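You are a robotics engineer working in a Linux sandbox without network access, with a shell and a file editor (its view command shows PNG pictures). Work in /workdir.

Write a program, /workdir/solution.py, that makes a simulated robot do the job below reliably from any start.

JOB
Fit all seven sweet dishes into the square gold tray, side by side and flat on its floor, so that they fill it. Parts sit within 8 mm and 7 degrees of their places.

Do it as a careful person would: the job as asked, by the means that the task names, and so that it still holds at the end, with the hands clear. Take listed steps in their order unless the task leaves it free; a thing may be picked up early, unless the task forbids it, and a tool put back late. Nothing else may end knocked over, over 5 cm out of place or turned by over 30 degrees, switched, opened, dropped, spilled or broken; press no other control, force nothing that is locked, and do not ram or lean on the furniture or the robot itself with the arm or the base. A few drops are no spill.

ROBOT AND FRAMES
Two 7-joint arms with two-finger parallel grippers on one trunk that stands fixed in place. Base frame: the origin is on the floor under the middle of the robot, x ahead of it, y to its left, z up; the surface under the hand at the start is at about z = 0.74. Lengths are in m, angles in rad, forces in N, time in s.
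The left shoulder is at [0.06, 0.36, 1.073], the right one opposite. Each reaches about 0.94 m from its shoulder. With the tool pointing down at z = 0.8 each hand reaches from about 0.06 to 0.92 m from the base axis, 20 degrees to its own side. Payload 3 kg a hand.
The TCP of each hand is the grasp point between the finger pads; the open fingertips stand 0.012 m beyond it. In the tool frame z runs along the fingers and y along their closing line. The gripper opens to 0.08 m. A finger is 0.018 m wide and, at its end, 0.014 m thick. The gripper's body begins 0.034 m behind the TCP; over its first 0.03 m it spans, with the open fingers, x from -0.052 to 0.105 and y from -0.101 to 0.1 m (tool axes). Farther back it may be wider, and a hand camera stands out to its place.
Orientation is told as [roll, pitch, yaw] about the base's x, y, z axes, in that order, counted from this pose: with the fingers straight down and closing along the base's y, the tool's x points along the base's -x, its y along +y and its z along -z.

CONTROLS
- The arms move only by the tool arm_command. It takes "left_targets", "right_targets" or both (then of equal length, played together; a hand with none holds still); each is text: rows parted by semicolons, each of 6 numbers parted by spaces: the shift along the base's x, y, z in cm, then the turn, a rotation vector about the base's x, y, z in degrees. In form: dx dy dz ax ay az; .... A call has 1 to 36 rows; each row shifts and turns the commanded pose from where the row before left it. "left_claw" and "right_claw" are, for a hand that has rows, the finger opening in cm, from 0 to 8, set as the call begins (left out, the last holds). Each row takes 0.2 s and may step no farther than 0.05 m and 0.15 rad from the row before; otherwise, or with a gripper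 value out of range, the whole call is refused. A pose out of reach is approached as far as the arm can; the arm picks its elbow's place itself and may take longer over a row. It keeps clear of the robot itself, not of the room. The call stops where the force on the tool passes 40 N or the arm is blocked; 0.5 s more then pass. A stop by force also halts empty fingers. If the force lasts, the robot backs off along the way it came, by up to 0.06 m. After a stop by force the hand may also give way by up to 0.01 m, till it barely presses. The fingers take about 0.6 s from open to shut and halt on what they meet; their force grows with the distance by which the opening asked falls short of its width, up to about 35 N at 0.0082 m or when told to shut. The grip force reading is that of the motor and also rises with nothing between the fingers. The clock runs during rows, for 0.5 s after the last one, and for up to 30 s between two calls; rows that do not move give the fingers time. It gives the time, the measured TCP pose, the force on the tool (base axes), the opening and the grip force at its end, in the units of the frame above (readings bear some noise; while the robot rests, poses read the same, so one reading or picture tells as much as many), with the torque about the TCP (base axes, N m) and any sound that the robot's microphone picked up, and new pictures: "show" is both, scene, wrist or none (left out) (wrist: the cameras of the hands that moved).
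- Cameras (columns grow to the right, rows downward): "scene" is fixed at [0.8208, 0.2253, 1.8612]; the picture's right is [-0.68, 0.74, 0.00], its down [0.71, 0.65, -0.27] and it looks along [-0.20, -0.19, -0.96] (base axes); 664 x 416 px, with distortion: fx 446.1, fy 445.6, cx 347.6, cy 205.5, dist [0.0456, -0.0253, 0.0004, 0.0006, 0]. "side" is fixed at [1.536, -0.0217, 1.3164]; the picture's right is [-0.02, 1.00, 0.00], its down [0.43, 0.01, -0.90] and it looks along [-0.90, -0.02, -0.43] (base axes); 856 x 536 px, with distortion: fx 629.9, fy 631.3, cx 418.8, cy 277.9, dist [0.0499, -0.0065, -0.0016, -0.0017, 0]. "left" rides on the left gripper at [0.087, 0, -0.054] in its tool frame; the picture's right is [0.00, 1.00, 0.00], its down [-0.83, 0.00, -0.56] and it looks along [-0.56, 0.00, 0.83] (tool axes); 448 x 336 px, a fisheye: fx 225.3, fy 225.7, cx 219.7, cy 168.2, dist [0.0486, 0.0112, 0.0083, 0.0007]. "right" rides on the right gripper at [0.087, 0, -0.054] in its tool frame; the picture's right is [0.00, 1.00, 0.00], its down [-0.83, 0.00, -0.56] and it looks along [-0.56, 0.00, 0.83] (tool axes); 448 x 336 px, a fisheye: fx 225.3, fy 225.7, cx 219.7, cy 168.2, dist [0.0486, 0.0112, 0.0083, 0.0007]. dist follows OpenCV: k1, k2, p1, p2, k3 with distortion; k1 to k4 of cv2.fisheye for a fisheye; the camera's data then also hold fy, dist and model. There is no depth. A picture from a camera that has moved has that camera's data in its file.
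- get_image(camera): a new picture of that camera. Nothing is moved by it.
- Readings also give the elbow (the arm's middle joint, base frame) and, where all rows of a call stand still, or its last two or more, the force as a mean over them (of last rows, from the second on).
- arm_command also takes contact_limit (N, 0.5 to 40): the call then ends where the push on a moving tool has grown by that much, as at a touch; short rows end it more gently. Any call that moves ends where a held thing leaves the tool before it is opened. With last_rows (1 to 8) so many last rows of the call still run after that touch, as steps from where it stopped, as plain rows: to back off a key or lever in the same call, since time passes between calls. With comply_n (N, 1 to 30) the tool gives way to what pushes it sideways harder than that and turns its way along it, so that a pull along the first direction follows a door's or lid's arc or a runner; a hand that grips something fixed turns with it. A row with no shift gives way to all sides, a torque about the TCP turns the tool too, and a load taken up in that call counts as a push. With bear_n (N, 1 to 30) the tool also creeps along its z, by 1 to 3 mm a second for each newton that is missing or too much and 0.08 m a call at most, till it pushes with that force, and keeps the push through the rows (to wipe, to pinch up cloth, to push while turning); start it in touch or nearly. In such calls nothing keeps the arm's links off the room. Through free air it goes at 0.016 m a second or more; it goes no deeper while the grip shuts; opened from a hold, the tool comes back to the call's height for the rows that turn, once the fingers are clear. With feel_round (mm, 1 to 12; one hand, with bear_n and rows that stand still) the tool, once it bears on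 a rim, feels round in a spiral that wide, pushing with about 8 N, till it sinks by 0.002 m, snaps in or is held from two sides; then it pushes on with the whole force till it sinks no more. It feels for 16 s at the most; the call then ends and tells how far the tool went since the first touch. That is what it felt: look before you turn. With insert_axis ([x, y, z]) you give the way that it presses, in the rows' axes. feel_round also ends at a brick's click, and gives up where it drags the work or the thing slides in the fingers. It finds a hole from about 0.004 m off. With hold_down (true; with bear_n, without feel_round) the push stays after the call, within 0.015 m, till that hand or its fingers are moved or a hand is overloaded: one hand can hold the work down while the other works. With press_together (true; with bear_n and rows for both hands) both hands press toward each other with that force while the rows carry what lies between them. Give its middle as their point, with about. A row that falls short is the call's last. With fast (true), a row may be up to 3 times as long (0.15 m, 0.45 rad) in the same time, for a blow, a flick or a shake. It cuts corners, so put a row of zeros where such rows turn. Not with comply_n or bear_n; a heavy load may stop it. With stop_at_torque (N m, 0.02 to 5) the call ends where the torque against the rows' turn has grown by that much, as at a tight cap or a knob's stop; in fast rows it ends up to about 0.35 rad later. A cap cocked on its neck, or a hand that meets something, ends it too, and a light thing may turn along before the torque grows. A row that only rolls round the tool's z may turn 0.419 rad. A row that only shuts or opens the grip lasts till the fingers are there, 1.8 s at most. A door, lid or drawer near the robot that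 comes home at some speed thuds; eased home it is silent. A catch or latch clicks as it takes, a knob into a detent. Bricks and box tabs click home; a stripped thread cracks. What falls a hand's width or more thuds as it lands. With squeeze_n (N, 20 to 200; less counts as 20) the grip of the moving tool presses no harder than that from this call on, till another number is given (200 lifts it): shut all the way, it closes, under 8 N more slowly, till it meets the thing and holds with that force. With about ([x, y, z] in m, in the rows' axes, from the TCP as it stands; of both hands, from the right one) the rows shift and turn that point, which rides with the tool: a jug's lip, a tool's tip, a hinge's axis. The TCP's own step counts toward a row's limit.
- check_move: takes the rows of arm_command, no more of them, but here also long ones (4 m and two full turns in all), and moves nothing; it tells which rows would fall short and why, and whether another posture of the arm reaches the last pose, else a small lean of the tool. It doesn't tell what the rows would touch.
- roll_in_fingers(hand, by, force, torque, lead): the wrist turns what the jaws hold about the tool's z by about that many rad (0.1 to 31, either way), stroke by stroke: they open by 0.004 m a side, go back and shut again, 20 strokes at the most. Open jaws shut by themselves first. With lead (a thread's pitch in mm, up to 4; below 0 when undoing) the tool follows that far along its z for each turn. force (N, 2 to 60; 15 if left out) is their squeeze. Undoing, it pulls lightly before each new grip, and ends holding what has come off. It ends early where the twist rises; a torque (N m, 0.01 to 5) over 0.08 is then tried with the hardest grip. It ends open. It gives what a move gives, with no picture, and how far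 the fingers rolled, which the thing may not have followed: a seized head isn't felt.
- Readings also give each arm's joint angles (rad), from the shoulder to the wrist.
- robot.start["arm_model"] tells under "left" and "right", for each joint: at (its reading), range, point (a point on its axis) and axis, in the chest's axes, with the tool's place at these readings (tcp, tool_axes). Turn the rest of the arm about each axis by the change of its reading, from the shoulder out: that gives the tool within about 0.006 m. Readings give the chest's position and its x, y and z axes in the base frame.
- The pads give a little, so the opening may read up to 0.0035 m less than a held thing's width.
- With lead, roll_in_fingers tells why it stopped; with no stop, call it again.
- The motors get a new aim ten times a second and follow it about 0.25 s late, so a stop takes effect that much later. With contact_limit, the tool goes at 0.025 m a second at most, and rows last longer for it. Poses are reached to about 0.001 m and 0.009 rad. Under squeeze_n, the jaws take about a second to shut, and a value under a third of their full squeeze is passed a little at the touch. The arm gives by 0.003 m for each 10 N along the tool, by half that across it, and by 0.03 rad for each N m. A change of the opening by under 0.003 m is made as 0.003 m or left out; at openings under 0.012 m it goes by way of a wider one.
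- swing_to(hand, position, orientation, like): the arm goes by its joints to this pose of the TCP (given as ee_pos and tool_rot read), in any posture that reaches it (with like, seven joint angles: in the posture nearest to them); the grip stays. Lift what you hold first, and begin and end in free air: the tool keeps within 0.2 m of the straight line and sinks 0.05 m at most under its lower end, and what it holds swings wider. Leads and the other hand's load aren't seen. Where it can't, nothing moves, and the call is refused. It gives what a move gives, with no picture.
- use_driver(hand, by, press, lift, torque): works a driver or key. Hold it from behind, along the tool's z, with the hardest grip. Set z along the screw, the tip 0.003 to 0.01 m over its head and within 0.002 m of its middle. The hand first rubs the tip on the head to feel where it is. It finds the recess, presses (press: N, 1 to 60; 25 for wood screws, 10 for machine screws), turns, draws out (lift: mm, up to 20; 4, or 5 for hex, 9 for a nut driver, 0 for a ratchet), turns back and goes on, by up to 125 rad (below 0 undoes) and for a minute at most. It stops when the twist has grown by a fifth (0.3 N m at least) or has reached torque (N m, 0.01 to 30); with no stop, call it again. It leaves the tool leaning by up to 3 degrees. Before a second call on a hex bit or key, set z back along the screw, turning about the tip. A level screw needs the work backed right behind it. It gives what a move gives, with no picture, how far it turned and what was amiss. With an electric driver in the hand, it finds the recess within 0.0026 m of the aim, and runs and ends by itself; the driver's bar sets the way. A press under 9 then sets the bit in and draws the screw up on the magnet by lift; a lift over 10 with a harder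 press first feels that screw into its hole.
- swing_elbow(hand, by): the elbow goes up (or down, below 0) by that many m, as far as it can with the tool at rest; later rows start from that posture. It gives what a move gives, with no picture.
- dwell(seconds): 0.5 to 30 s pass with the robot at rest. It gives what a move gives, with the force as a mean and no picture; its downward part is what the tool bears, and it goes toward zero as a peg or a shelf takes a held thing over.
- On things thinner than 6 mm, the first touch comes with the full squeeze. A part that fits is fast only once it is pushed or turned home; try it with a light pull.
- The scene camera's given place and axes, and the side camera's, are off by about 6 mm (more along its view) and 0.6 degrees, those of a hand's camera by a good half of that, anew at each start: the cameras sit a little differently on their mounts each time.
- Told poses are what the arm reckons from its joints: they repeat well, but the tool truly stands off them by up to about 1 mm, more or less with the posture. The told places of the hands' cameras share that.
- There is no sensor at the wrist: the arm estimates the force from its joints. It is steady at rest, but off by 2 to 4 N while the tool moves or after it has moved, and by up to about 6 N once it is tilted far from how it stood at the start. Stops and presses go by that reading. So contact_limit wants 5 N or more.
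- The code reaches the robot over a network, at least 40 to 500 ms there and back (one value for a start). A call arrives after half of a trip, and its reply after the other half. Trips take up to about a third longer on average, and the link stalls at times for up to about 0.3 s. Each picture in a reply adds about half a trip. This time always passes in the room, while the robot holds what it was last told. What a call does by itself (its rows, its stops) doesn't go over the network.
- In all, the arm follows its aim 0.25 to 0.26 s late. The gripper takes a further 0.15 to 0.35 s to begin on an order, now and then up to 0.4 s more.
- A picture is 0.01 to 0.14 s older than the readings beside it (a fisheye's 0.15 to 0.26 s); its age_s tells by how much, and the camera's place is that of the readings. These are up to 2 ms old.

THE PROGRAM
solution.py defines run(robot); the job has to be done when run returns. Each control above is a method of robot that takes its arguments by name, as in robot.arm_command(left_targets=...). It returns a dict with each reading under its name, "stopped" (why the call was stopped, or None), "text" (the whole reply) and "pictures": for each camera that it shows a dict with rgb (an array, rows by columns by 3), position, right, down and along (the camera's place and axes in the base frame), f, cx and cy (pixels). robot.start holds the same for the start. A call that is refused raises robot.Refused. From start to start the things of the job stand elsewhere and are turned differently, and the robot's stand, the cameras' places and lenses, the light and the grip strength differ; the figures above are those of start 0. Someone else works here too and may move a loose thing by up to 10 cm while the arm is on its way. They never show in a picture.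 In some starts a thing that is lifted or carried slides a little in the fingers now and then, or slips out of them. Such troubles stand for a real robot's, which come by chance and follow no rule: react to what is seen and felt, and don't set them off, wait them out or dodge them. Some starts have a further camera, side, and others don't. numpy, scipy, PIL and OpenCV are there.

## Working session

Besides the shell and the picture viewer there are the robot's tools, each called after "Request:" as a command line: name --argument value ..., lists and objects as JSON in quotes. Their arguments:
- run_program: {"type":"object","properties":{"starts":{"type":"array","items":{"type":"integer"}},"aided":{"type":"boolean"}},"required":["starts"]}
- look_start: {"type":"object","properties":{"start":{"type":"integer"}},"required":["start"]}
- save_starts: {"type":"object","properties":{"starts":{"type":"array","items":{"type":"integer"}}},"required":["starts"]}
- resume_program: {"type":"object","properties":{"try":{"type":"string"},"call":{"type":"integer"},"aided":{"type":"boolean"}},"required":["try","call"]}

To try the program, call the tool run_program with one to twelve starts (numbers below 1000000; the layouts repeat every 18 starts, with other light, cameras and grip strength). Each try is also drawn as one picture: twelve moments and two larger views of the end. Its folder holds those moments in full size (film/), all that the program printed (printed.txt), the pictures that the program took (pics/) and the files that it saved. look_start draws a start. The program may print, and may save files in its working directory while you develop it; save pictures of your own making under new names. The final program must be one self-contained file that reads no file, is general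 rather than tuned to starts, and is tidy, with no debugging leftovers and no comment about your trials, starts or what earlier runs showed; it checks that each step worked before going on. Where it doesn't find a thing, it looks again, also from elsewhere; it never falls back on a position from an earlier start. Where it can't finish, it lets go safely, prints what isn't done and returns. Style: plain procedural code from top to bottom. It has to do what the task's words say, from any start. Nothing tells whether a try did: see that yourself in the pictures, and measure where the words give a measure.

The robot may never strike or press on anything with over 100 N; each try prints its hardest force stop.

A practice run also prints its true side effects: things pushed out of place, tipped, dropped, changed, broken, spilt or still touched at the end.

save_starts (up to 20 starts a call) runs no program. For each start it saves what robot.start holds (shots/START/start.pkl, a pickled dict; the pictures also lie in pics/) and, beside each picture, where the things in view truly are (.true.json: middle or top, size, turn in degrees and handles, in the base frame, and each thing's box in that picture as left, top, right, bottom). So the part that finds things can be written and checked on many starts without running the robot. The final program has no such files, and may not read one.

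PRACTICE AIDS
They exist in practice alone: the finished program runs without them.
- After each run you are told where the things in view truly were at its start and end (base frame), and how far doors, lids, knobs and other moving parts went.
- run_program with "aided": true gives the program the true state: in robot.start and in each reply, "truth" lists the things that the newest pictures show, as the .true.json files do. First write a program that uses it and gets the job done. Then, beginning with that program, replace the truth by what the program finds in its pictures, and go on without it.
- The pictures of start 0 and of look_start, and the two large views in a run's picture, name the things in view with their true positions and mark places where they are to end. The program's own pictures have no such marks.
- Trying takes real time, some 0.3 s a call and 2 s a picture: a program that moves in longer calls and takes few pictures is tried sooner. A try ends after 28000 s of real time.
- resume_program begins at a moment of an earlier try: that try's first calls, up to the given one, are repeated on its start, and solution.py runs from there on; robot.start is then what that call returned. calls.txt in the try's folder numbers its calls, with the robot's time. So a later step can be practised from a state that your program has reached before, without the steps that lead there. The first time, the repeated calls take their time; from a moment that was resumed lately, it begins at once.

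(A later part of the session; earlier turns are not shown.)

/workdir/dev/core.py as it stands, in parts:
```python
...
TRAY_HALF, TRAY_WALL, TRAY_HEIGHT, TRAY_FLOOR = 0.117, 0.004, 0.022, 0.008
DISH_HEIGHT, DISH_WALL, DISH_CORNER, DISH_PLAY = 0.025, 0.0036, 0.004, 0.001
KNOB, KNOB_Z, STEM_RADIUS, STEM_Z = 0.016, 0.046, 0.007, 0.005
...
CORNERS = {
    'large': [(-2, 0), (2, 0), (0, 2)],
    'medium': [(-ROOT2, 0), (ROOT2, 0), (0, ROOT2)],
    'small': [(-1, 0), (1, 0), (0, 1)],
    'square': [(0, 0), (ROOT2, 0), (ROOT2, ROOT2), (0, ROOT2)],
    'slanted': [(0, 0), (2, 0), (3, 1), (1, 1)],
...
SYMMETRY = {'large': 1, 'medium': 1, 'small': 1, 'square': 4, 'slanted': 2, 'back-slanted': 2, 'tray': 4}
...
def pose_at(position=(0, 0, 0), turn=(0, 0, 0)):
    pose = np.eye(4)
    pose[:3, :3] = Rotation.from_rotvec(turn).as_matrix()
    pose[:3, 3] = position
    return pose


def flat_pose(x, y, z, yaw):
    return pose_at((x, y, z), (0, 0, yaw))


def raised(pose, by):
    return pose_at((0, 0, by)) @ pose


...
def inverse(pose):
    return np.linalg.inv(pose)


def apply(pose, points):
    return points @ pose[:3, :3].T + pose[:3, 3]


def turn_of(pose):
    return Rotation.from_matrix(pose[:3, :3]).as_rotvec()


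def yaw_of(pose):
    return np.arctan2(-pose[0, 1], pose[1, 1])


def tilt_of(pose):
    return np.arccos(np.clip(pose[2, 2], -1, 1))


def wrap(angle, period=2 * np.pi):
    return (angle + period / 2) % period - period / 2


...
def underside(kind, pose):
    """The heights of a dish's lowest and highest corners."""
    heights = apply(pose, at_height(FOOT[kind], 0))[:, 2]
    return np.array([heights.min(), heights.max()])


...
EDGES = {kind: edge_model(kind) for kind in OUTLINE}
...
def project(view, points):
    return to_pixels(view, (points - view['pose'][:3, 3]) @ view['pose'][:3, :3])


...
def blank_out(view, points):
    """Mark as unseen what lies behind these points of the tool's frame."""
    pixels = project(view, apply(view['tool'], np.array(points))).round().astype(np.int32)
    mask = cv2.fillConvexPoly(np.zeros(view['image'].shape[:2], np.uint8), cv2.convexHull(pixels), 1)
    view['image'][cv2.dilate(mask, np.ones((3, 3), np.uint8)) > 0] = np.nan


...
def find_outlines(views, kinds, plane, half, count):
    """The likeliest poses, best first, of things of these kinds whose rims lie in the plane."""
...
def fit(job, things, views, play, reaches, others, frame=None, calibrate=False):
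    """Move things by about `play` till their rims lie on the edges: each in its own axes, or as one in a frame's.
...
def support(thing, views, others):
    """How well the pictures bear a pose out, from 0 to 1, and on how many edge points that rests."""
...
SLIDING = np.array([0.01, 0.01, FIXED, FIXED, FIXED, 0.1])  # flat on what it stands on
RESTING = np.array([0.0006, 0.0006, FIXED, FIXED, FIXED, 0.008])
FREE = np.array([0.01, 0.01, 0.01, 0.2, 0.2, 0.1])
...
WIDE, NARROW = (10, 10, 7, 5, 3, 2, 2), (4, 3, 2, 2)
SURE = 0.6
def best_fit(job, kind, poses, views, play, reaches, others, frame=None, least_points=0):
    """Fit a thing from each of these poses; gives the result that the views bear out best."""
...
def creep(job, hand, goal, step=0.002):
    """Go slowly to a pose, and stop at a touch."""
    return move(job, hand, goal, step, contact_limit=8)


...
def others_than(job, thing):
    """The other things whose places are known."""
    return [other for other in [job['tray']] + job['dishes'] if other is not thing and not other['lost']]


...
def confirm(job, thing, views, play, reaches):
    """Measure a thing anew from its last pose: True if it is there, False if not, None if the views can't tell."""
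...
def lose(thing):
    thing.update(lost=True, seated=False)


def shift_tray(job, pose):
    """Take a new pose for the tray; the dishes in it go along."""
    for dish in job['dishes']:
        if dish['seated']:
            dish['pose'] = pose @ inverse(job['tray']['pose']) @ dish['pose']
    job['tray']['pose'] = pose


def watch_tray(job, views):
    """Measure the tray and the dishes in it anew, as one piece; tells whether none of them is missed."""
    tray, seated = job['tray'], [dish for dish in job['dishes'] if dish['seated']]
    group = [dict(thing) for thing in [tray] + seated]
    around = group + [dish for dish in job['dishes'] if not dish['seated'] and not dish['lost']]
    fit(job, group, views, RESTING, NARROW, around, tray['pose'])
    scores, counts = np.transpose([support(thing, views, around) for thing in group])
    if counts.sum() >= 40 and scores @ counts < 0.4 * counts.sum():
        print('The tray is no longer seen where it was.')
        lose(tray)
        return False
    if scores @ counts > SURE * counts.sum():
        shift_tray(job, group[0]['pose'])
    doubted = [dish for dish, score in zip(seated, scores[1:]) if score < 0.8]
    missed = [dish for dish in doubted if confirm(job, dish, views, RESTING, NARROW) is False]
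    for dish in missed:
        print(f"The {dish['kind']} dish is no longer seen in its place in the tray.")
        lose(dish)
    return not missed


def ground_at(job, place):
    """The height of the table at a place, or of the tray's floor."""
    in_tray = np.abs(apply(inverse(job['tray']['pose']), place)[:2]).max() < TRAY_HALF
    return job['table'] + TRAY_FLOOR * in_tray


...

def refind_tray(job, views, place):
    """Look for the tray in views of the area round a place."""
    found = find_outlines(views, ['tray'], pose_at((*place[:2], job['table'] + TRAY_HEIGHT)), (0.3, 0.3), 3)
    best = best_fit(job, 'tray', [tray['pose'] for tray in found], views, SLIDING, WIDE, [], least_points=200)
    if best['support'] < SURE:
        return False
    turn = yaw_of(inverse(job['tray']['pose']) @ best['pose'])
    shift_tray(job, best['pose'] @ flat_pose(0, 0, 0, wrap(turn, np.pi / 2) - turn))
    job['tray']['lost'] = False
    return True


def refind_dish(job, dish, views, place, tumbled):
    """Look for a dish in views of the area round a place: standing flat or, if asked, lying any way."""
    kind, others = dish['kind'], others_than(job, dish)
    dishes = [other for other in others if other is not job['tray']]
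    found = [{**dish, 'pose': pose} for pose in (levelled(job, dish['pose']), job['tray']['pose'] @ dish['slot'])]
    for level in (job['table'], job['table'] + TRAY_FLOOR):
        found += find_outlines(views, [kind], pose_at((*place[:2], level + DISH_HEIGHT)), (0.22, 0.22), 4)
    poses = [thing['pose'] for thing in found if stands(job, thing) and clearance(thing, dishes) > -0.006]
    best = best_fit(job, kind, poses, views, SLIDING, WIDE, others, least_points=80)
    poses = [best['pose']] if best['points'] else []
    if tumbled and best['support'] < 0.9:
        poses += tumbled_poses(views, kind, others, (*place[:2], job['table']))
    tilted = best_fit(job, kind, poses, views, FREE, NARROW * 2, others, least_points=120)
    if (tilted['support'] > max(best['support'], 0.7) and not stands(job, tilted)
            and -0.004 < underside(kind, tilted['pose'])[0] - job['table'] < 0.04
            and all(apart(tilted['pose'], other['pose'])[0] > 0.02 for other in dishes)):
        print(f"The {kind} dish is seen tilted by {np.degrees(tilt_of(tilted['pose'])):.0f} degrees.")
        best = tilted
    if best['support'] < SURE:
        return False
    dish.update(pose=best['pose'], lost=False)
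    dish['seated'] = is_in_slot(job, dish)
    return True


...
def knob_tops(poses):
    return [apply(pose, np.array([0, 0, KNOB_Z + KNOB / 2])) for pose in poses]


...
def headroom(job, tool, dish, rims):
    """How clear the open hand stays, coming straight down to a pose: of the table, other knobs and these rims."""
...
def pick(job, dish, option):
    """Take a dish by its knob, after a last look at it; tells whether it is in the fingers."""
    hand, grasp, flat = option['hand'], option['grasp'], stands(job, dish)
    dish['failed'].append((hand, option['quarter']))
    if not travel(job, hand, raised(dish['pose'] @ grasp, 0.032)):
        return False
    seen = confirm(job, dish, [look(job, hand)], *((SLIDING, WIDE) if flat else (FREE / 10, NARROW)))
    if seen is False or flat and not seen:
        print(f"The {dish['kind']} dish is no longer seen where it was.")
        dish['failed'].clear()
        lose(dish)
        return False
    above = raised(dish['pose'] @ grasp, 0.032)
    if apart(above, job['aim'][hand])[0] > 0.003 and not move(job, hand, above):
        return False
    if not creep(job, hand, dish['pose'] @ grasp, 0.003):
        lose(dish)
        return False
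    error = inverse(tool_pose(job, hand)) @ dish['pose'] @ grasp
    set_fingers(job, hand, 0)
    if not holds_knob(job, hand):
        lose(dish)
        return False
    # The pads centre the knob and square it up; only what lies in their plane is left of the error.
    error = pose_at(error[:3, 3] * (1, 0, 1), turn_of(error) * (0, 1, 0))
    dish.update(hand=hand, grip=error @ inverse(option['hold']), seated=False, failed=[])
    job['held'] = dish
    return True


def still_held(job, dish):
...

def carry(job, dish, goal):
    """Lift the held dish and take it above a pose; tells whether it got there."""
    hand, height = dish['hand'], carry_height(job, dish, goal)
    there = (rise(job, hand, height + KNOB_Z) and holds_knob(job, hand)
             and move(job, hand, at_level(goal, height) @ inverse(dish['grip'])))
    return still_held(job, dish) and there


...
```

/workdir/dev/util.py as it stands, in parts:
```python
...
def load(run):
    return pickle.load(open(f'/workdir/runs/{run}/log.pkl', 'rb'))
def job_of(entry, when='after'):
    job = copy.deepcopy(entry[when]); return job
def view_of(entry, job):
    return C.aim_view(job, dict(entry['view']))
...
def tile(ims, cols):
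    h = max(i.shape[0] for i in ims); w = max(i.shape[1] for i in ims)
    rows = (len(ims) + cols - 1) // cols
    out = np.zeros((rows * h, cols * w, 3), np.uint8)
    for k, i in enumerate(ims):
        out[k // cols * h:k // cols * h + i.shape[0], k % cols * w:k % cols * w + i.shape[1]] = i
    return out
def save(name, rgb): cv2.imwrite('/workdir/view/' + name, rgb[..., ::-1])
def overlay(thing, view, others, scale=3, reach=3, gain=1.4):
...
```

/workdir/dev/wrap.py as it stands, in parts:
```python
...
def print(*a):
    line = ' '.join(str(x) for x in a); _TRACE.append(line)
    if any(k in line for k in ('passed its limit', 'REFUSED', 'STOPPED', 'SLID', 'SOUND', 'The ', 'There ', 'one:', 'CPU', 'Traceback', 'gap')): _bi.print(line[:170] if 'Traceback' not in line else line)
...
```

```bash
cd /workdir/dev && OMP_NUM_THREADS=1 python - <<'E'
from util import *
from core import *
ims=[]
L=load('017_start32')
for k in (66,67,68): ims.append(L[k]['view']['rgb'])
L=load('017_start34')
for k in (62,63): ims.append(L[k]['view']['rgb'])
e=L[62]; job=job_of(e); d=[d for d in job['dishes'] if d['lost']][0]
print([ (t['name'],t['centre'],t['tilt']) for t in e['truth'] if 'small' in t['name']])
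print(np.round(d['pose'],3)); print(np.round(e['view']['tool'],3))
print('room',[round(1000*headroom(job,raised(e['view']['tool'],-h),d,[d]),1) for h in (0,0.009,0.02,0.032)])
pts=apply(inverse(raised(e['view']['tool'],-0.009)),apply(d['pose'],EDGES['small']['point'])); print(np.round(pts[pts[:,2].argsort()[:3]],4))
ims.append(L[66]['view']['rgb'])
save('a.png',tile(ims,3))
E
```

```text
[('small pink dish', [0.726, 0.316, 0.765], 90), ('small pink dish', [0.372, 0.386, 0.767], 0)]
[[-0.93   0.003  0.369  0.716]
 [ 0.368  0.044  0.929  0.291]
 [-0.013  0.999 -0.042  0.759]
 [ 0.     0.     0.     1.   ]]
[[ 0.367  0.929 -0.053  0.734]
 [ 0.907 -0.37  -0.201  0.335]
 [-0.207  0.025 -0.978  0.792]
 [ 0.     0.     0.     1.   ]]
room [np.float64(8.3), np.float64(8.3), np.float64(8.3), np.float64(6.0)]
[[-0.0216 -0.0049 -0.0015]
 [-0.0216  0.0038 -0.0014]
 [-0.0212 -0.0073  0.0007]]
```

View /workdir/view/a.png

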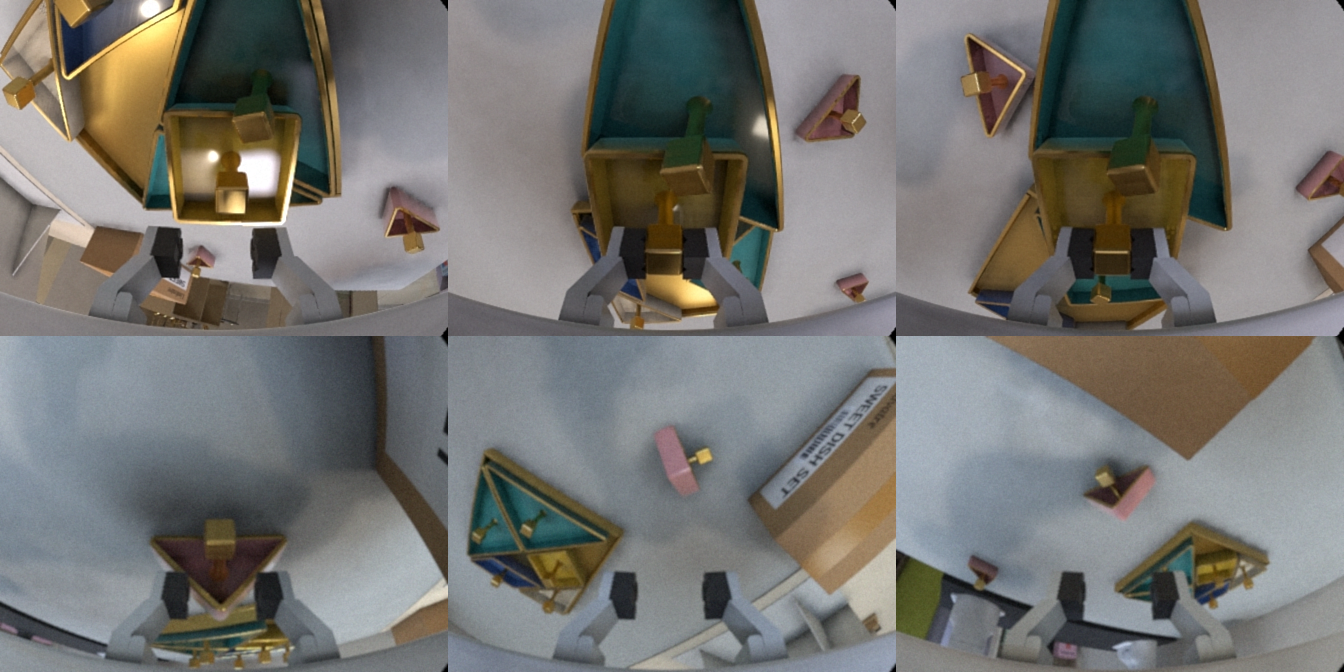

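```bash
cd /workdir/dev && python - <<'E'
s=open('core.py').read()
def rep(a,b,n=1):
    global s
    assert s.count(a)==n,(a,s.count(a))
    s=s.replace(a,b)
rep('''def carry(job, dish, goal):''','''def unhook(job, dish):
    """Draw the held dish out from under any other dish's knob that stands over its rim."""
    rim = apply(dish['pose'], EDGES[dish['kind']]['point'])
    for top in knob_tops([other['pose'] for other in job['dishes'] if other is not dish]):
        if ((np.linalg.norm(rim[:, :2] - top[:2], axis=1) < 0.014) & (rim[:, 2] < top[2] - KNOB / 2)).any():
            away = -apply(inverse(dish['pose']), top) * (1, 1, 0)
            creep(job, dish['hand'], dish['pose'] @ pose_at(0.018 * away / np.linalg.norm(away)) @ inverse(dish['grip']))
            return


def carry(job, dish, goal):''')
rep('''    job['held'] = dish
    return True
''','''    job['held'] = dish
    unhook(job, dish)
    return True
''')
rep('''print(f"The {kind} dish is seen tilted by {np.degrees(tilt_of(tilted['pose'])):.0f} degrees.")''','''print(f"The {kind} dish doesn't stand flat: it is tilted by {np.degrees(tilt_of(tilted['pose'])):.0f} degrees.")''')
open('core.py','w').write(s)
E
cd ../runs; grep -B14 -A8 "The tray is no" 017_start33/trace.txt | cut -c1-200
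```

```text
    grip square 0.93 n 100 starts 1 d [0.  0.1 0.3] [-0.1  0.1 -0. ] 
  move left t 446.9 ok err [ 0.  -0.3  0.6] 0.22 deg at [0.7076, 0.0004, 0.7936] F [0.9, 0.0, 0.1] w 0.0158 
  look 56 set_in_tray left t 446.9
    grip square 0.98 n 93 starts 1 d [ 0.2 -0.1  0.2] [ 0.1 -0.5  0. ] 
stands 0.0s True [-0.2  0.3]
  look 57 let_go left t 450.1
    confirm square True 0.93 n 122 d [-0.   0.4  0. ] 0.8
bring 1.1s === square seated True lost False (0.7075 0.0009 0.7477 yaw 49.1 tilt 0.0)
choose_grasp 0.0s small options 15 left q 2.0 cost 0.4 pitch 0 lean 0 spin 90
  look 58 pick left t 458.5
    confirm small True 1.00 n 96 d [ 0.4 -0.5  0. ] -0.1
  move left t 462.2 ok err [-0.7 -0.5  0.5] 0.60 deg at [0.3231, 0.2968, 0.7861] F [0.7, 0.5, -0.6] w 0.0317 
  look 59 look_while_lowering left t 469.5
    grip small 0.98 n 56 starts 1 d [ 0.2  0.2 -1.3] [-0.1  0.   0.1] 
The tray is no longer seen where it was.
  look 60 views_of left t 474.5
  look 61 views_of left t 479.5
  look 62 views_of left t 486.5
  look 63 views_of left t 491.6
  look 64 views_of left t 496.4
search 2.8s tray False (0.6529 -0.0025 0.7397 yaw 3.6 tilt 0.0) sup 0.33
  look 65 put_down left t 505.5
    grip small 0.94 n 57 starts 1 d [-0.2  0.   0. ] [-0.  -0.1 -0. ] 
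```

```bash
cd /workdir/dev && grep -A30 "search 2.8s tray" ../runs/017_start33/trace.txt | grep -E "search|shift|bring" ; OMP_NUM_THREADS=1 python - <<'E'
from util import *
from core import *
ims=[]
L=load('017_start33')
for k in (57,59,60,61):
    e=L[k]; job=job_of(e,'before'); v=view_of(e,job); print([ (t['centre'],t['turn'] if 'turn' in t else None) for t in e['truth'] if 'tray' in t['name']], np.round(job['tray']['pose'][:3,3],4))
    im=v['rgb'].copy()
    for p in project(v,apply(job['tray']['pose'],EDGES['tray']['point'][EDGES['tray']['role']==0])): cv2.circle(im,tuple(int(x) for x in p),1,(255,0,0),-1)
    ims.append(im)
save('a.png',tile(ims,2))
E
```

```text
search 2.8s tray False (0.6529 -0.0025 0.7397 yaw 3.6 tilt 0.0) sup 0.33
    tray shift [-1.4 -1.3]
bring 3.7s === small seated False lost False (0.5554 0.1459 0.7397 yaw 0.0 tilt 0.0)
search 6.1s tray True (0.6531 -0.0016 0.7397 yaw 3.7 tilt 0.0) sup 0.74
[([0.653, -0.002, 0.751], None)] [ 0.653  -0.0026  0.7397]
[([0.653, -0.002, 0.751], None)] [ 0.6529 -0.0025  0.7397]
[([0.653, -0.002, 0.751], None)] [ 0.6529 -0.0025  0.7397]
[([0.653, -0.002, 0.751], None)] [ 0.6529 -0.0025  0.7397]
```

View /workdir/view/a.png

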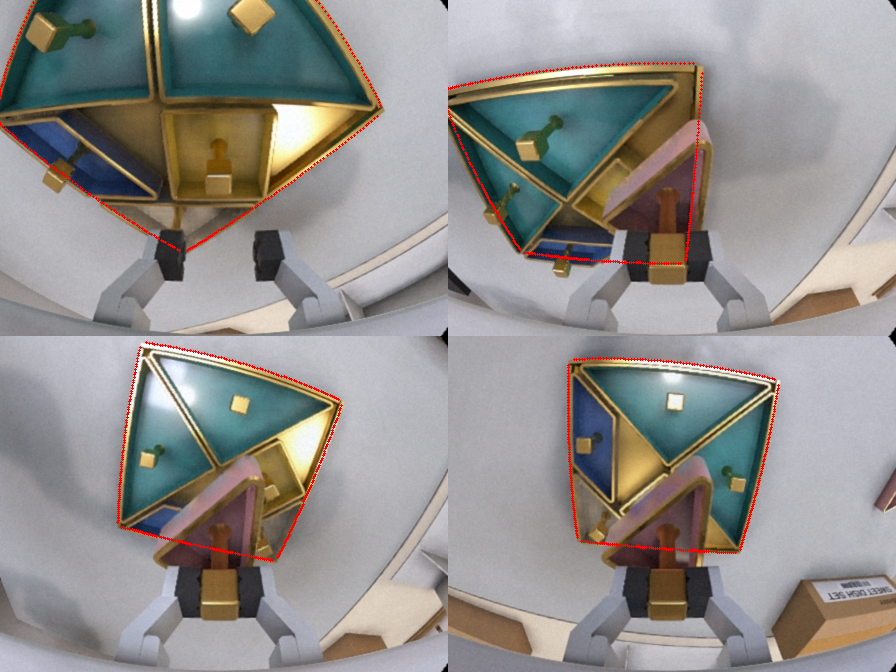

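```bash
cd /workdir/dev && OMP_NUM_THREADS=1 python - <<'E'
from util import *
from core import *
L=load('017_start33')
e=L[59]; job=job_of(e,'after'); v=view_of(e,job); views=[v]
tray=job['tray']; seated=[d for d in job['dishes'] if d['seated']]
for play,re in ((RESTING,()),(RESTING,NARROW),(RESTING*3,WIDE),(SLIDING,WIDE)):
    group=[dict(t) for t in [tray]+seated]; around=group+[d for d in job['dishes'] if not d['seated'] and not d['lost']]
    fit(job,group,views,play,re,around,tray['pose'])
    print(np.round((group[0]['pose']-tray['pose'])[:2,3]*1000,1),[(t['kind'],*np.round(support(t,views,around),2).tolist()) for t in group])
for t in group:
    b=best_fit(job,t['kind'],[t['pose']],views,SLIDING,WIDE,[o for o in around if o is not t]); print(t['kind'],round(b['support'],2),np.round((b['pose']-t['pose'])[:2,3]*1000,1))
save('a.png',overlay(group[1],v,around,3))
print(e['view']['tool'].round(4), e['view']['told'].round(4), (inverse(e['view']['tool'])@e['view']['told']).round(4), (inverse(L[58]['view']['tool'])@L[58]['view']['told']).round(4))
E
grep -n -B3 -A1 "look 59" ../runs/017_start33/trace.txt | cut -c1-160
```

```text
[0. 0.] [('tray', 0.33, 159.0), ('large', 0.01, 210.0), ('large', 0.08, 213.0), ('medium', 0.0, 0.0), ('slanted', 0.04, 77.0), ('square', 0.11, 58.0)]
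[ 0.8 -1.3] [('tray', 0.91, 158.0), ('large', 0.12, 209.0), ('large', 0.11, 215.0), ('medium', 0.0, 0.0), ('slanted', 0.4, 77.0), ('square', 0.45, 58.0)]
[-1.1 -3.3] [('tray', 0.04, 158.0), ('large', 0.82, 209.0), ('large', 0.64, 213.0), ('medium', 0.0, 0.0), ('slanted', 0.65, 77.0), ('square', 0.84, 58.0)]
[-1.1 -3.4] [('tray', 0.03, 158.0), ('large', 0.77, 209.0), ('large', 0.63, 213.0), ('medium', 0.0, 0.0), ('slanted', 0.65, 77.0), ('square', 0.84, 58.0)]
tray 0.92 [1.6 2.2]
large 1.0 [1.2 0.1]
large 0.9 [-0.9 -0.8]
medium 0.0 [-0.  0.]
slanted 1.0 [-1.3 -1.5]
square 0.6 [-1.9  6.2]
[[-0.0648  0.9979 -0.0022  0.7424]
 [ 0.9979  0.0648  0.0029  0.0599]
 [ 0.003  -0.002  -1.      0.8664]
 [ 0.      0.      0.      1.    ]] [[ 0.9979  0.0548  0.034   0.7368]
 [ 0.0644 -0.8265 -0.5593  0.146 ]
 [-0.0025  0.5603 -0.8283  0.92  ]
 [ 0.      0.      0.      1.    ]] [[-3.000e-04 -8.266e-01 -5.628e-01  8.640e-02]
 [ 1.000e+00  0.000e+00 -6.000e-04 -1.000e-04]
 [ 5.000e-04 -5.628e-01  8.266e-01 -5.330e-02]
 [ 0.000e+00  0.000e+00  0.000e+00  1.000e+00]] [[-1.000e-04 -8.271e-01 -5.620e-01  8.650e-02]
 [ 1.000e+00 -4.000e-04  3.000e-04 -2.000e-04]
 [-5.000e-04 -5.620e-01  8.271e-01 -5.330e-02]
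 [ 0.000e+00  0.000e+00  0.000e+00  1.000e+00]]
164-  look 58 pick left t 458.5
165-    confirm small True 1.00 n 96 d [ 0.4 -0.5  0. ] -0.1
166-  move left t 462.2 ok err [-0.7 -0.5  0.5] 0.60 deg at [0.3231, 0.2968, 0.7861] F [0.7, 0.5, -0.6] w 0.0317 
167:  look 59 look_while_lowering left t 469.5
168-    grip small 0.98 n 56 starts 1 d [ 0.2  0.2 -1.3] [-0.1  0.   0.1] 
```

```bash
cd /workdir/dev && OMP_NUM_THREADS=1 python - <<'E'
from util import *
from core import *
L=load('017_start33')
e=L[59]; job=job_of(e,'after'); v=view_of(e,job); views=[v]
tray=job['tray']; seated=[d for d in job['dishes'] if d['seated']]
for play,re in ((FREE,WIDE),(FREE/5,WIDE)):
    group=[dict(t) for t in [tray]+seated]; around=group+[d for d in job['dishes'] if not d['seated'] and not d['lost']]
    fit(job,group,views,play,re+re,around,v['tool'])
    D=inverse(v['tool'])@group[0]['pose']@inverse(tray['pose'])@v['tool']
    print(np.round(D[:3,3]*1000,1),np.degrees(turn_of(D)).round(2),[(t['kind'],*np.round(support(t,views,around),2).tolist()) for t in group])
print({h:np.round(np.r_[m[:3]*1000,np.degrees(m[3:])],2) for h,m in job['mount'].items()})
E
grep -n -A12 "46[2-9]\.[0-9] s" ../runs/017_start33/calls.txt | head -12; cat ../runs/017_start33/pics/$(ls ../runs/017_start33/pics | grep left.json | tail -1) | head -c 700
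```

```text
[-1.7 -0.2 -3.8] [-0.28  0.33 -0.06] [('tray', 0.88, 155.0), ('large', 0.52, 206.0), ('large', 0.95, 209.0), ('medium', 0.0, 0.0), ('slanted', 1.0, 76.0), ('square', 0.89, 56.0)]
[-1.7 -0.1 -3.4] [-0.16  0.29 -0.05] [('tray', 0.88, 155.0), ('large', 0.54, 206.0), ('large', 0.98, 209.0), ('medium', 0.0, 0.0), ('slanted', 1.0, 76.0), ('square', 0.89, 56.0)]
{'left': array([ 0.62,  2.7 ,  1.82, -0.3 ,  0.05, -0.13]), 'right': array([ 2.19, -1.81,  1.16,  0.16,  0.07, -0.2 ])}
254:254 462.2 s arm_command
255:255 463.7 s arm_command
256:256 465.4 s arm_command
257:257 469.5 s arm_command
258:258 469.8 s get_image
259-259 471.3 s arm_command
260-260 473.2 s arm_command
261-261 474.5 s arm_command
262-262 474.7 s get_image
263-263 478.2 s arm_command
264-264 479.5 s arm_command
265-265 479.7 s get_image
{"position": [0.567, -0.045, 0.9077], "right": [-0.069, 0.9976, -0.0034], "down": [0.8293, 0.0593, 0.5557], "along": [0.5546, 0.0356, -0.8314], "f": 225.3, "cx": 219.7, "cy": 168.2, "fy": 225.7, "dist": [0.0486, 0.0112, 0.0083, 0.0007], "model": "fisheye", "age_s": 0.205}
```

```bash
cd /workdir/dev && cat > t_off.py <<'E'
from util import *
from core import *
import glob, os
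from multiprocessing import Pool
cv2.setNumThreads(1)
def one(run):
    L=load(run); out=[]
    for k,e in enumerate(L):
        if e['who'] not in ('look_while_lowering',): continue
        job=job_of(e,'before'); v=view_of(e,job); views=[v]
        tray=job['tray']; seated=[d for d in job['dishes'] if d['seated']]
        if len(seated)<2: continue
        held=[d for d in job_of(e,'after')['dishes'] if not d['seated'] and not d['lost']]
        group=[dict(t) for t in [tray]+seated]; around=group+held
        fit(job,group,views,FREE/5*(1,1,1,.1,.1,.3),WIDE+NARROW,around,v['tool'])
        D=inverse(v['tool'])@group[0]['pose']@inverse(tray['pose'])@v['tool']
        sc,n=np.transpose([support(t,views,around) for t in group])
        if n.sum()>200: out.append((run,k,v['camera'],v['tool'][2,3],D[:3,3]*1000,sc@n/n.sum()))
    return out
if __name__=='__main__':
    runs=sorted(os.path.basename(p) for pre in sys.argv[1:] for p in glob.glob('/workdir/runs/%s_*'%pre))
    with Pool(2) as p: R=[r for o in p.map(one,runs) for r in o]
    for hi in (True,False):
        D=np.array([r[4] for r in R if (r[3]>0.85)==hi]); print('high' if hi else 'low',len(D),D.mean(0).round(2),D.std(0).round(2))
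    for r in R:
        if np.abs(r[4]).max()>2.0: print(r[0],r[1],r[2],'%.3f'%r[3],r[4].round(1),'%.2f'%r[5])
E
OMP_NUM_THREADS=1 python t_off.py 013 016 017
```

```text
high 120 [-0.17 -0.09 -0.21] [0.82 0.74 1.08]
low 116 [-0.03 -0.05 -0.25] [0.45 0.41 0.77]
013_start7 29 right 0.864 [-2.6 -1.5  0.4] 0.70
013_start7 39 left 0.864 [-2.8 -2.1  0.8] 0.77
013_start8 42 left 0.828 [ 1.9  0.  -2.5] 0.72
016_start26 73 left 0.825 [ 1.2 -0.1 -3.8] 0.71
016_start30 26 right 0.866 [ 2.3 -0.9 -9.6] 0.71
017_start33 59 left 0.866 [-1.3  0.2 -3.6] 0.81
017_start35 47 right 0.827 [-0.2  0.1  3.5] 0.55
017_start37 46 right 0.866 [0.4 2.1 0.2] 0.68
017_start39 59 left 0.827 [ 0.9 -0.3 -3.5] 0.84
```

```bash
cd /workdir/dev && python - <<'E'
s=open('core.py').read()
def rep(a,b,n=1):
    global s
    assert s.count(a)==n,(a,s.count(a))
    s=s.replace(a,b)
a=s.index("def watch_tray("); b=s.index("def ground_at(")
s=s[:a]+'''def fit_tray(job, pose, views, play, reaches):
    """Fit the tray and the dishes in it as one piece, from a pose; with the support for the whole and for each dish."""
    things = [job['tray']] + [dish for dish in job['dishes'] if dish['seated']]
    group = [{**thing, 'pose': pose @ inverse(job['tray']['pose']) @ thing['pose']} for thing in things]
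    around = group + [dish for dish in job['dishes'] if not dish['seated'] and not dish['lost']]
    fit(job, group, views, play, reaches, around, pose)
    scores, counts = np.transpose([support(thing, views, around) for thing in group])
    return {'pose': group[0]['pose'], 'support': scores @ counts / max(counts.sum(), 1), 'points': counts.sum(),
            'dishes': list(zip(things, scores))[1:]}


def watch_tray(job, views):
    """Measure the tray and the dishes in it anew; tells whether none of them is missed."""
    seen = fit_tray(job, job['tray']['pose'], views, RESTING, NARROW)
    if seen['points'] >= 40 and seen['support'] < 0.4:
        print('The tray is no longer seen where it was.')
        lose(job['tray'])
        return False
    if seen['support'] > SURE:
        shift_tray(job, seen['pose'])
    missed = [dish for dish, score in seen['dishes'] if score < 0.8 and confirm(job, dish, views, RESTING, NARROW) is False]
    for dish in missed:
        print(f"The {dish['kind']} dish is no longer seen in its place in the tray.")
        lose(dish)
    return not missed


'''+s[b:]
a=s.index("def refind_tray("); b=s.index("def refind_dish(")
s=s[:a]+'''def refind_tray(job, views, place):
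    """Look for the tray in views of the area round a place."""
    poses = [job['tray']['pose']]
    for found in find_outlines(views, ['tray'], pose_at((*place[:2], job['table'] + TRAY_HEIGHT)), (0.3, 0.3), 3):
        turn = yaw_of(inverse(poses[0]) @ found['pose'])
        poses.append(found['pose'] @ flat_pose(0, 0, 0, wrap(turn, np.pi / 2) - turn))
    fits = [fit_tray(job, pose, views, SLIDING, reaches) for pose in poses for reaches in (NARROW, WIDE)]
    best = max(fits, key=lambda seen: seen['support'] * (seen['points'] >= 200))
    if best['support'] < SURE or best['points'] < 200:
        return False
    shift_tray(job, best['pose'])
    job['tray']['lost'] = False
    return True


'''+s[b:]
open('core.py','w').write(s)
E
OMP_NUM_THREADS=1 python - <<'E'
from util import *
from core import *
L=load('017_start33')
job=job_of(L[60],'before'); views=[view_of(e,job) for e in L[60:62]]
held=job['held']
for v in views: blank_out(v, apply(held['grip'], np.vstack([EDGES[held['kind']]['point'] * (1.1, 1.1, z) for z in (0, 1)])))
print(fit_tray(job,job['tray']['pose'],views,SLIDING,NARROW)['support'], refind_tray(job,views,job['tray']['pose'][:3,3]), job['tray']['pose'][:2,3])
E
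cd /workdir && cat dev/core.py dev/wrap.py > solution.py
```

```text
0.7440999536566875 True [ 0.65333664 -0.00371163]
```

Request:
run_program --starts '[106,104]' --aided true

```text
start 106: the program ran to its end; ended at 362 s after 224 calls; force stops 0; side effects: none; picture: runs/018_start106/film.png
truly, at the start (base frame, m): gold sweet tray middle [0.638, 0.044, 0.751], turned 99.0 degrees; large teal dish middle [0.623, 0.264, 0.767], turned 0.0 degrees; large teal dish middle [0.546, -0.205, 0.767], turned 154.0 degrees; cream dish middle [0.529, -0.434, 0.767], turned 178.0 degrees; slanted blue dish middle [0.769, -0.291, 0.767], turned -52.0 degrees; small pink dish middle [0.731, 0.438, 0.767], turned -125.0 degrees; square yellow dish middle [0.621, 0.479, 0.767], turned -170.0 degrees; small pink dish middle [0.372, 0.386, 0.767], turned -142.0 degrees; sweet set carton middle [0.9, 0.47, 0.79], turned -87.0 degrees
truly, at the end (base frame, m): gold sweet tray middle [0.638, 0.044, 0.751], turned 99.0 degrees; large teal dish middle [0.629, 0.101, 0.775], turned -171.0 degrees; large teal dish middle [0.581, 0.037, 0.775], turned -81.0 degrees; cream dish middle [0.731, -0.025, 0.775], turned -127.0 degrees; slanted blue dish middle [0.621, -0.044, 0.775], turned 8.0 degrees; small pink dish middle [0.713, 0.11, 0.775], turned 98.0 degrees; square yellow dish middle [0.689, 0.05, 0.775], turned 52.0 degrees; small pink dish middle [0.639, 0.013, 0.775], turned 9.0 degrees
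    grip small 0.98 n 66 starts 63 d [ 1.3 -0.  -2.4] [ 0.1  7.9 -0.1] SLID
Done: all seven dishes lie flat in the tray, side by side.
CPU 32 s elbow (-0.3788, 155.2)

start 104: the program ran to its end; ended at 371 s after 229 calls; force stops 0; side effects: none; picture: runs/018_start104/film.png
truly, at the start (base frame, m): gold sweet tray middle [0.658, -0.002, 0.751], turned -83.0 degrees; large teal dish middle [0.667, 0.227, 0.767], turned 0.0 degrees; large teal dish middle [0.673, -0.21, 0.767], turned 179.0 degrees; cream dish middle [0.359, -0.281, 0.767], turned 113.0 degrees; slanted blue dish middle [0.802, -0.366, 0.767], turned -150.0 degrees; small pink dish middle [0.756, 0.35, 0.767], turned 52.0 degrees; square yellow dish middle [0.507, 0.423, 0.767], turned 167.0 degrees; small pink dish middle [0.447, 0.159, 0.767], turned -37.0 degrees
truly, at the end (base frame, m): gold sweet tray middle [0.658, -0.002, 0.751], turned -83.0 degrees; large teal dish middle [0.651, 0.055, 0.775], turned -173.0 degrees; large teal dish middle [0.601, -0.009, 0.775], turned -83.0 degrees; cream dish middle [0.752, -0.074, 0.775], turned -128.0 degrees; slanted blue dish middle [0.642, -0.089, 0.775], turned -173.0 degrees; small pink dish middle [0.662, -0.031, 0.775], turned 7.0 degrees; square yellow dish middle [0.713, 0.005, 0.775], turned 52.0 degrees; small pink dish middle [0.736, 0.064, 0.775], turned 97.0 degrees
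The large dish slipped out of the fingers.
The medium dish slipped out of the fingers.
Done: all seven dishes lie flat in the tray, side by side.
CPU 34 s elbow (-0.353, 1.4)
```

```bash
cd /workdir/dev && cat > t_insp2.py <<'E'
from util import *
from core import *
import glob, os
from multiprocessing import Pool
cv2.setNumThreads(1)
def one(run):
    L=load(run); out=[]
    es=L[-3:]; job=job_of(es[0],'before')
    if not all(d['seated'] for d in job['dishes']): return []
    views=[view_of(e,job) for e in es]; watch_tray(job,views)
    for d in job['dishes']:
        seen=best_fit(job,d['kind'],[d['pose']],views,FREE,NARROW,others_than(job,d))
        err=inverse(job['tray']['pose']@d['slot'])@seen['pose']
        lo,hi=underside(d['kind'],seen['pose'])-job['table']-TRAY_FLOOR
        out.append((run,d['kind'],seen['support'],seen['points'],1000*lo,1000*hi,1000*np.linalg.norm(apply(err,np.array([0,0,DISH_HEIGHT]))[:2]),np.degrees(abs(wrap(yaw_of(err),2*np.pi/SYMMETRY[d['kind']])))))
    return out
if __name__=='__main__':
    runs=sorted(os.path.basename(p) for pre in sys.argv[1:] for p in glob.glob('/workdir/runs/%s_*'%pre))
    with Pool(2) as p: R=[r for o in p.map(one,runs) for r in o]
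    for kind in CORNERS:
        A=np.array([r[2:] for r in R if r[1]==kind])
        if len(A): print(kind,len(A),'\n  min',A.min(0).round(2),'\n  med',np.median(A,0).round(2),'\n  max',A.max(0).round(2))
    for r in R:
        if r[2]<0.68 or r[5]>3.5 or r[6]>3.5 or r[7]>2.5: print(r[0],r[1],np.round(r[2:],2))
E
OMP_NUM_THREADS=1 python -c "
import numpy as np; np.set_printoptions(suppress=True)
import runpy,sys; sys.argv=['x','012','013','016','017','018']; runpy.run_path('t_insp2.py',run_name='__main__')"
```

```text
large 52 
  min [  0.86 473.    -3.1   -1.25   0.14   0.01] 
  med [  0.96 513.5   -1.63   0.46   0.77   0.2 ] 
  max [  1.   600.    -0.12   2.67   2.51   0.72]
medium 26 
  min [  0.73 348.    -6.06  -1.56   0.38   0.02] 
  med [  0.98 389.5   -2.07   0.79   0.96   0.15] 
  max [  1.   398.    -1.19   2.66   2.37   1.28]
small 52 
  min [  0.63 204.    -4.7   -0.84   0.04   0.02] 
  med [  1.   237.5   -1.4    1.05   1.14   0.26] 
  max [  1.   270.     0.73   3.28   3.91   1.24]
square 26 
  min [  0.74 316.    -1.56  -0.45   0.21   0.02] 
  med [  0.83 399.     0.06   1.01   0.98   0.2 ] 
  max [  1.   417.     0.99   1.58   4.42   1.32]
slanted 26 
  min [  0.8  268.    -3.49  -2.57   0.12   0.01] 
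  med [  1.   367.5   -1.31   0.56   0.85   0.24] 
  max [  1.   374.    -0.01   2.18   2.37   0.75]
013_start15 small [  0.63 230.    -1.3    2.08   0.49   0.4 ]
018_start106 square [  0.74 398.    -0.51   1.3    4.42   1.32]
018_start106 small [  0.99 233.    -1.66   3.15   3.91   0.15]
```

```bash
cd /workdir/dev && awk '/choose_grasp.*square/{p=1} p{print} /=== square/{exit}' ../runs/018_start106/trace.txt | cut -c1-170; OMP_NUM_THREADS=1 python - <<'E'
from util import *
from core import *
L=load('018_start106'); ims=[]
ks=[k for k,e in enumerate(L) if e['who'] in('look_while_lowering','set_in_tray') and e['before']['held'] and e['before']['held']['kind']=='square']
for k in [ks[0]-1]+ks+[ks[-1]+1]:
    e=L[k]; job=job_of(e,'after' if k!=ks[-1] else 'before'); v=view_of(e,job); d=[d for d in job['dishes'] if d['kind']=='square'][0]
    if k in ks: d['pose']=v['tool']@d['grip']
    print(k,np.round(d['pose'][:3,3],4),round(np.degrees(yaw_of(d['pose'])),1),[(t['centre'],t.get('yaw',t.get('turn'))) for t in e['truth'] if 'square' in t['name']], round(support(d,[v],others_than(job,d))[0],2))
    ims.append(overlay(d,v,others_than(job,d),2,gain=1.0)[:420,:420])
save('a.png',tile(ims,3))
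E
```

```text
choose_grasp 0.0s square options 112 left q 1.0 cost 1.2 pitch 0 lean 0 spin 133
  look 35 pick left t 213.9
    confirm square True 0.83 n 149 d [-0.9 -0.4 -0. ] -0.0
  move left t 217.5 ok err [ 0.4 -0.5 -0.2] 0.16 deg at [0.6209, 0.4787, 0.7855] F [0.4, -1.0, -0.3] w 0.0319 
  look 36 look_while_lowering left t 225.3
    grip square 0.90 n 111 starts 1 d [-0.4  0.1  0. ] [-0.  -0.3  0.1] 
    tray shift [ 0.8 -2.6]
  move left t 230.0 ok err [-0.1  0.  -0.2] 0.30 deg at [0.6922, 0.0506, 0.8253] F [-0.1, -0.5, -3.0] w 0.0158 
  look 37 look_while_lowering left t 230.0
    grip square 0.91 n 99 starts 1 d [-0.4  0.2  0.5] [-0.1  0.5 -0.2] 
    tray shift [-0.6  0.9]
  move left t 235.9 ok err [ 0.   0.  -0.2] 0.23 deg at [0.6912, 0.0516, 0.7935] F [0.1, -1.2, -1.8] w 0.0158 
  look 38 set_in_tray left t 235.9
    grip square 0.86 n 93 starts 1 d [-0.2  0.   0.4] [ 0.  -0.1  0. ] 
stands 0.0s True [-1.  -0.7]
  look 39 let_go left t 238.7
    confirm square True 0.65 n 122 d [0.  0.4 0. ] -0.7
    confirm square True 0.65 n 122 d [-0.2 -0.2  0. ] -0.0
bring 1.4s === square seated True lost False (0.6927 0.0515 0.7477 yaw -127.2 tilt 0.0)
35 [0.6941 0.0527 0.8199] -126.0 [([0.621, 0.479, 0.767], -170.0)] 0.0
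36 [0.6947 0.0524 0.8199] -126.0 [([0.694, 0.053, 0.847], 54.0)] 0.9
37 [0.6935 0.0502 0.7791] -126.4 [([0.693, 0.051, 0.807], 54.0)] 0.91
38 [0.6925 0.0512 0.7473] -126.4 [([0.692, 0.052, 0.775], 54.0)] 0.87
39 [0.6927 0.0515 0.7477] -127.2 [([0.692, 0.052, 0.775], 54.0)] 0.65
```

View /workdir/view/a.png

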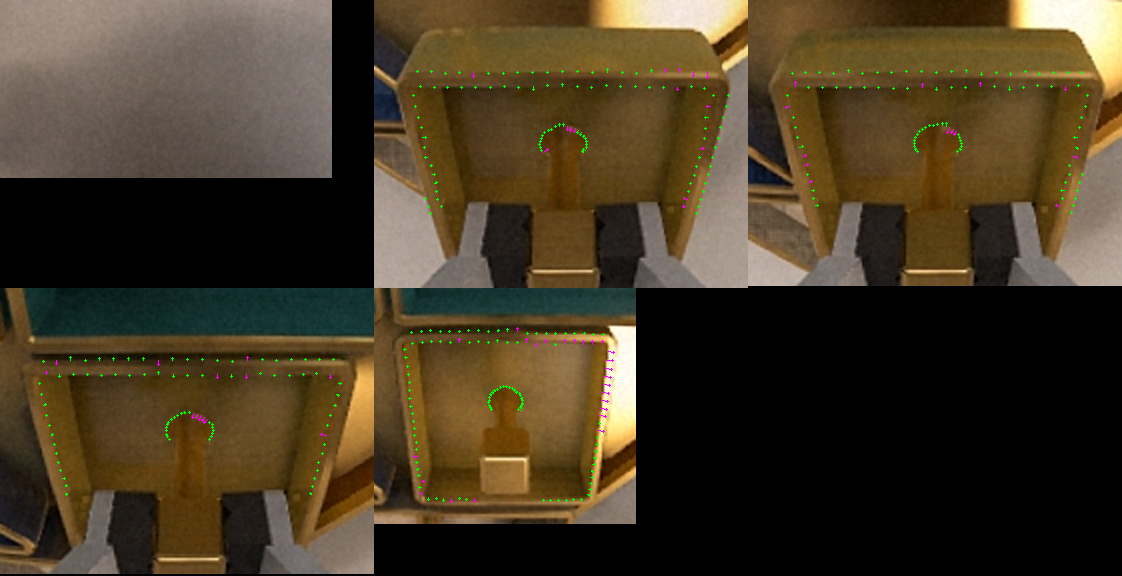

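```bash
cd /workdir/dev && awk '/=== square/{p=1} p{print}' ../runs/018_start106/trace.txt | cut -c1-170 | head -48; OMP_NUM_THREADS=1 python - <<'E'
from util import *
L=load('018_start106')
for k in range(39,len(L)): print(k,[(t['centre'],t.get('yaw',t.get('turn')),t['tilt']) for t in L[k]['truth'] if 'square' in t['name'] or 'small' in t['name'] and t['centre'][1]<0.2])
E
```

```text
bring 1.4s === square seated True lost False (0.6927 0.0515 0.7477 yaw -127.2 tilt 0.0)
choose_grasp 0.0s small options 13 left q 1.0 cost 4.2 pitch 0 lean 0 spin 2
  look 40 pick left t 245.9
    confirm small True 1.00 n 102 d [ 1.1 -0.2 -0. ] -0.2
  move left t 249.3 ok err [-0.2 -0.   0.2] 0.09 deg at [0.7253, 0.4424, 0.7858] F [-0.3, 0.2, 0.2] w 0.0319 
  look 41 look_while_lowering left t 256.6
    grip small 0.87 n 70 starts 1 d [-0.3  0.   0.7] [-0.2 -0.1  0.1] 
    tray shift [-1.8 -0.1]
  move left t 261.6 ok err [ 0.2 -0.5 -0.6] 0.25 deg at [0.7215, 0.1112, 0.826] F [-0.3, -1.8, -2.2] w 0.0158 
  look 42 look_while_lowering left t 261.6
    grip small 0.98 n 66 starts 63 d [ 1.3 -0.  -2.4] [ 0.1  7.9 -0.1] SLID
    confirm square True 0.63 n 37 d [ 0.2  0.1 -0. ] 0.1
    tray shift [ 0.2 -1.1]
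  move left t 266.9 FAILED err [ 0.4  0.4 27. ] 0.55 deg at [0.7197, 0.1116, 0.8191] F [-1.0, -0.8, -2.9] w 0.0158 ["stopped in row 7 (left hand): the force on the tool c
  look 43 set_in_tray left t 266.9
    grip small 0.97 n 65 starts 1 d [ 0.   0.1 -0.3] [-0.2 -0.7  0.1] 
stands 0.0s False [26.3 27.5]
  look 44 look_while_lowering left t 269.8
    grip small 0.92 n 71 starts 1 d [-0.1  0.   0.3] [-0.1 -0.9  0. ] 
    confirm square True 0.80 n 86 d [-1.7 -0.9  0. ] -0.1
  move left t 274.7 ok err [-0.4 -0.3  0.1] 0.04 deg at [0.7183, 0.1108, 0.8244] F [0.2, -1.9, -1.3] w 0.0158 
  look 45 look_while_lowering left t 274.7
    grip small 0.95 n 66 starts 1 d [-0.3  0.   0.4] [-0.1 -0.5  0. ] 
  move left t 280.6 ok err [ 0.3 -0.5  2.6] 0.16 deg at [0.7189, 0.1101, 0.795] F [-0.3, -1.5, 2.1] w 0.0158 
  look 46 set_in_tray left t 280.6
    grip small 0.91 n 64 starts 1 d [-0.3 -0.   0.5] [ 0.  -0.6 -0. ] 
stands 0.0s True [1.7 2.1]
  look 47 let_go left t 283.6
    confirm small True 1.00 n 77 d [-3.9 -1.  -0. ] 0.4
    confirm large True 1.00 n 28 d [1.9 2.5 0. ] 0.2
    confirm square True 0.74 n 123 d [-0.6 -1.2  0. ] -0.2
bring 3.7s === small seated False lost False (0.7151 0.1090 0.7477 yaw 99.0 tilt 0.0)
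choose_grasp 0.0s small options 26 left q 2.0 cost 0.4 pitch 0 lean 0 spin -15
  look 48 pick left t 290.1
    confirm small True 1.00 n 62 d [ 1.  -0.3 -0. ] -0.1
  move left t 293.5 ok err [-0.2  0.   0.3] 0.06 deg at [0.7159, 0.1087, 0.794] F [0.2, -1.8, -0.8] w 0.0319 
  look 49 look_while_lowering left t 297.4
    grip small 1.00 n 58 starts 1 d [ 1.3  0.2 -1.1] [-0.2  0.2  0.1] 
    confirm large True 0.93 n 222 d [-1.1 -1.4  0. ] -0.3
  move left t 302.4 ok err [ 0.2 -0.4  0.3] 0.32 deg at [0.7202, 0.1094, 0.8252] F [0.8, -1.0, -0.6] w 0.0158 
  look 50 look_while_lowering left t 302.4
    grip small 1.00 n 46 starts 1 d [-0.3 -0.   0.4] [ 0.1 -0.2 -0.1] 
  move left t 308.3 ok err [ 0.4 -0.2  1.2] 0.23 deg at [0.7208, 0.1101, 0.7942] F [0.0, -1.1, 1.0] w 0.0158 
  look 51 set_in_tray left t 308.3
    grip small 1.00 n 46 starts 1 d [-0.4  0.   0.2] [ 0.  -0.2 -0. ] 
stands 0.0s True [0.5 1. ]
  look 52 let_go left t 311.2
    confirm small True 1.00 n 71 d [ 0.  -0.4 -0. ] -0.1
39 [([0.692, 0.052, 0.775], 54.0, 0)]
40 [([0.692, 0.052, 0.775], 54.0, 0)]
41 [([0.715, 0.112, 0.847], 99.0, 0), ([0.692, 0.052, 0.775], 54.0, 0)]
42 [([0.714, 0.111, 0.807], 98.0, 0), ([0.692, 0.052, 0.775], 54.0, 0)]
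43 [([0.711, 0.11, 0.802], 99.0, 8), ([0.69, 0.051, 0.775], 52.0, 0)]
44 [([0.71, 0.11, 0.848], 99.0, 7), ([0.69, 0.051, 0.775], 52.0, 0)]
45 [([0.71, 0.11, 0.807], 99.0, 6), ([0.69, 0.051, 0.775], 52.0, 0)]
46 [([0.71, 0.109, 0.777], 99.0, 6), ([0.689, 0.05, 0.775], 52.0, 0)]
47 [([0.707, 0.109, 0.775], 99.0, 0), ([0.689, 0.05, 0.775], 52.0, 0)]
48 [([0.707, 0.109, 0.775], 99.0, 0), ([0.689, 0.05, 0.775], 52.0, 0)]
49 [([0.713, 0.112, 0.847], 99.0, 0), ([0.689, 0.05, 0.775], 52.0, 0)]
50 [([0.712, 0.11, 0.806], 98.0, 0), ([0.689, 0.05, 0.775], 52.0, 0)]
51 [([0.713, 0.11, 0.775], 98.0, 0), ([0.689, 0.05, 0.775], 52.0, 0)]
52 [([0.713, 0.11, 0.775], 98.0, 0), ([0.689, 0.05, 0.775], 52.0, 0)]
53 [([0.713, 0.11, 0.775], 98.0, 0), ([0.689, 0.05, 0.775], 52.0, 0)]
54 [([0.713, 0.11, 0.775], 98.0, 0), ([0.689, 0.05, 0.775], 52.0, 0), ([0.643, 0.014, 0.847], 9.0, 0)]
55 [([0.713, 0.11, 0.775], 98.0, 0), ([0.689, 0.05, 0.775], 52.0, 0), ([0.638, 0.013, 0.806], 9.0, 0)]
56 [([0.713, 0.11, 0.775], 98.0, 0), ([0.689, 0.05, 0.775], 52.0, 0), ([0.639, 0.013, 0.775], 9.0, 0)]
57 [([0.713, 0.11, 0.775], 98.0, 0), ([0.689, 0.05, 0.775], 52.0, 0), ([0.639, 0.013, 0.775], 9.0, 0)]
58 [([0.713, 0.11, 0.775], 98.0, 0), ([0.689, 0.05, 0.775], 52.0, 0), ([0.639, 0.013, 0.775], 9.0, 0)]
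59 [([0.713, 0.11, 0.775], 98.0, 0), ([0.689, 0.05, 0.775], 52.0, 0), ([0.639, 0.013, 0.775], 9.0, 0)]
60 [([0.713, 0.11, 0.775], 98.0, 0), ([0.689, 0.05, 0.775], 52.0, 0), ([0.639, 0.013, 0.775], 9.0, 0)]
```

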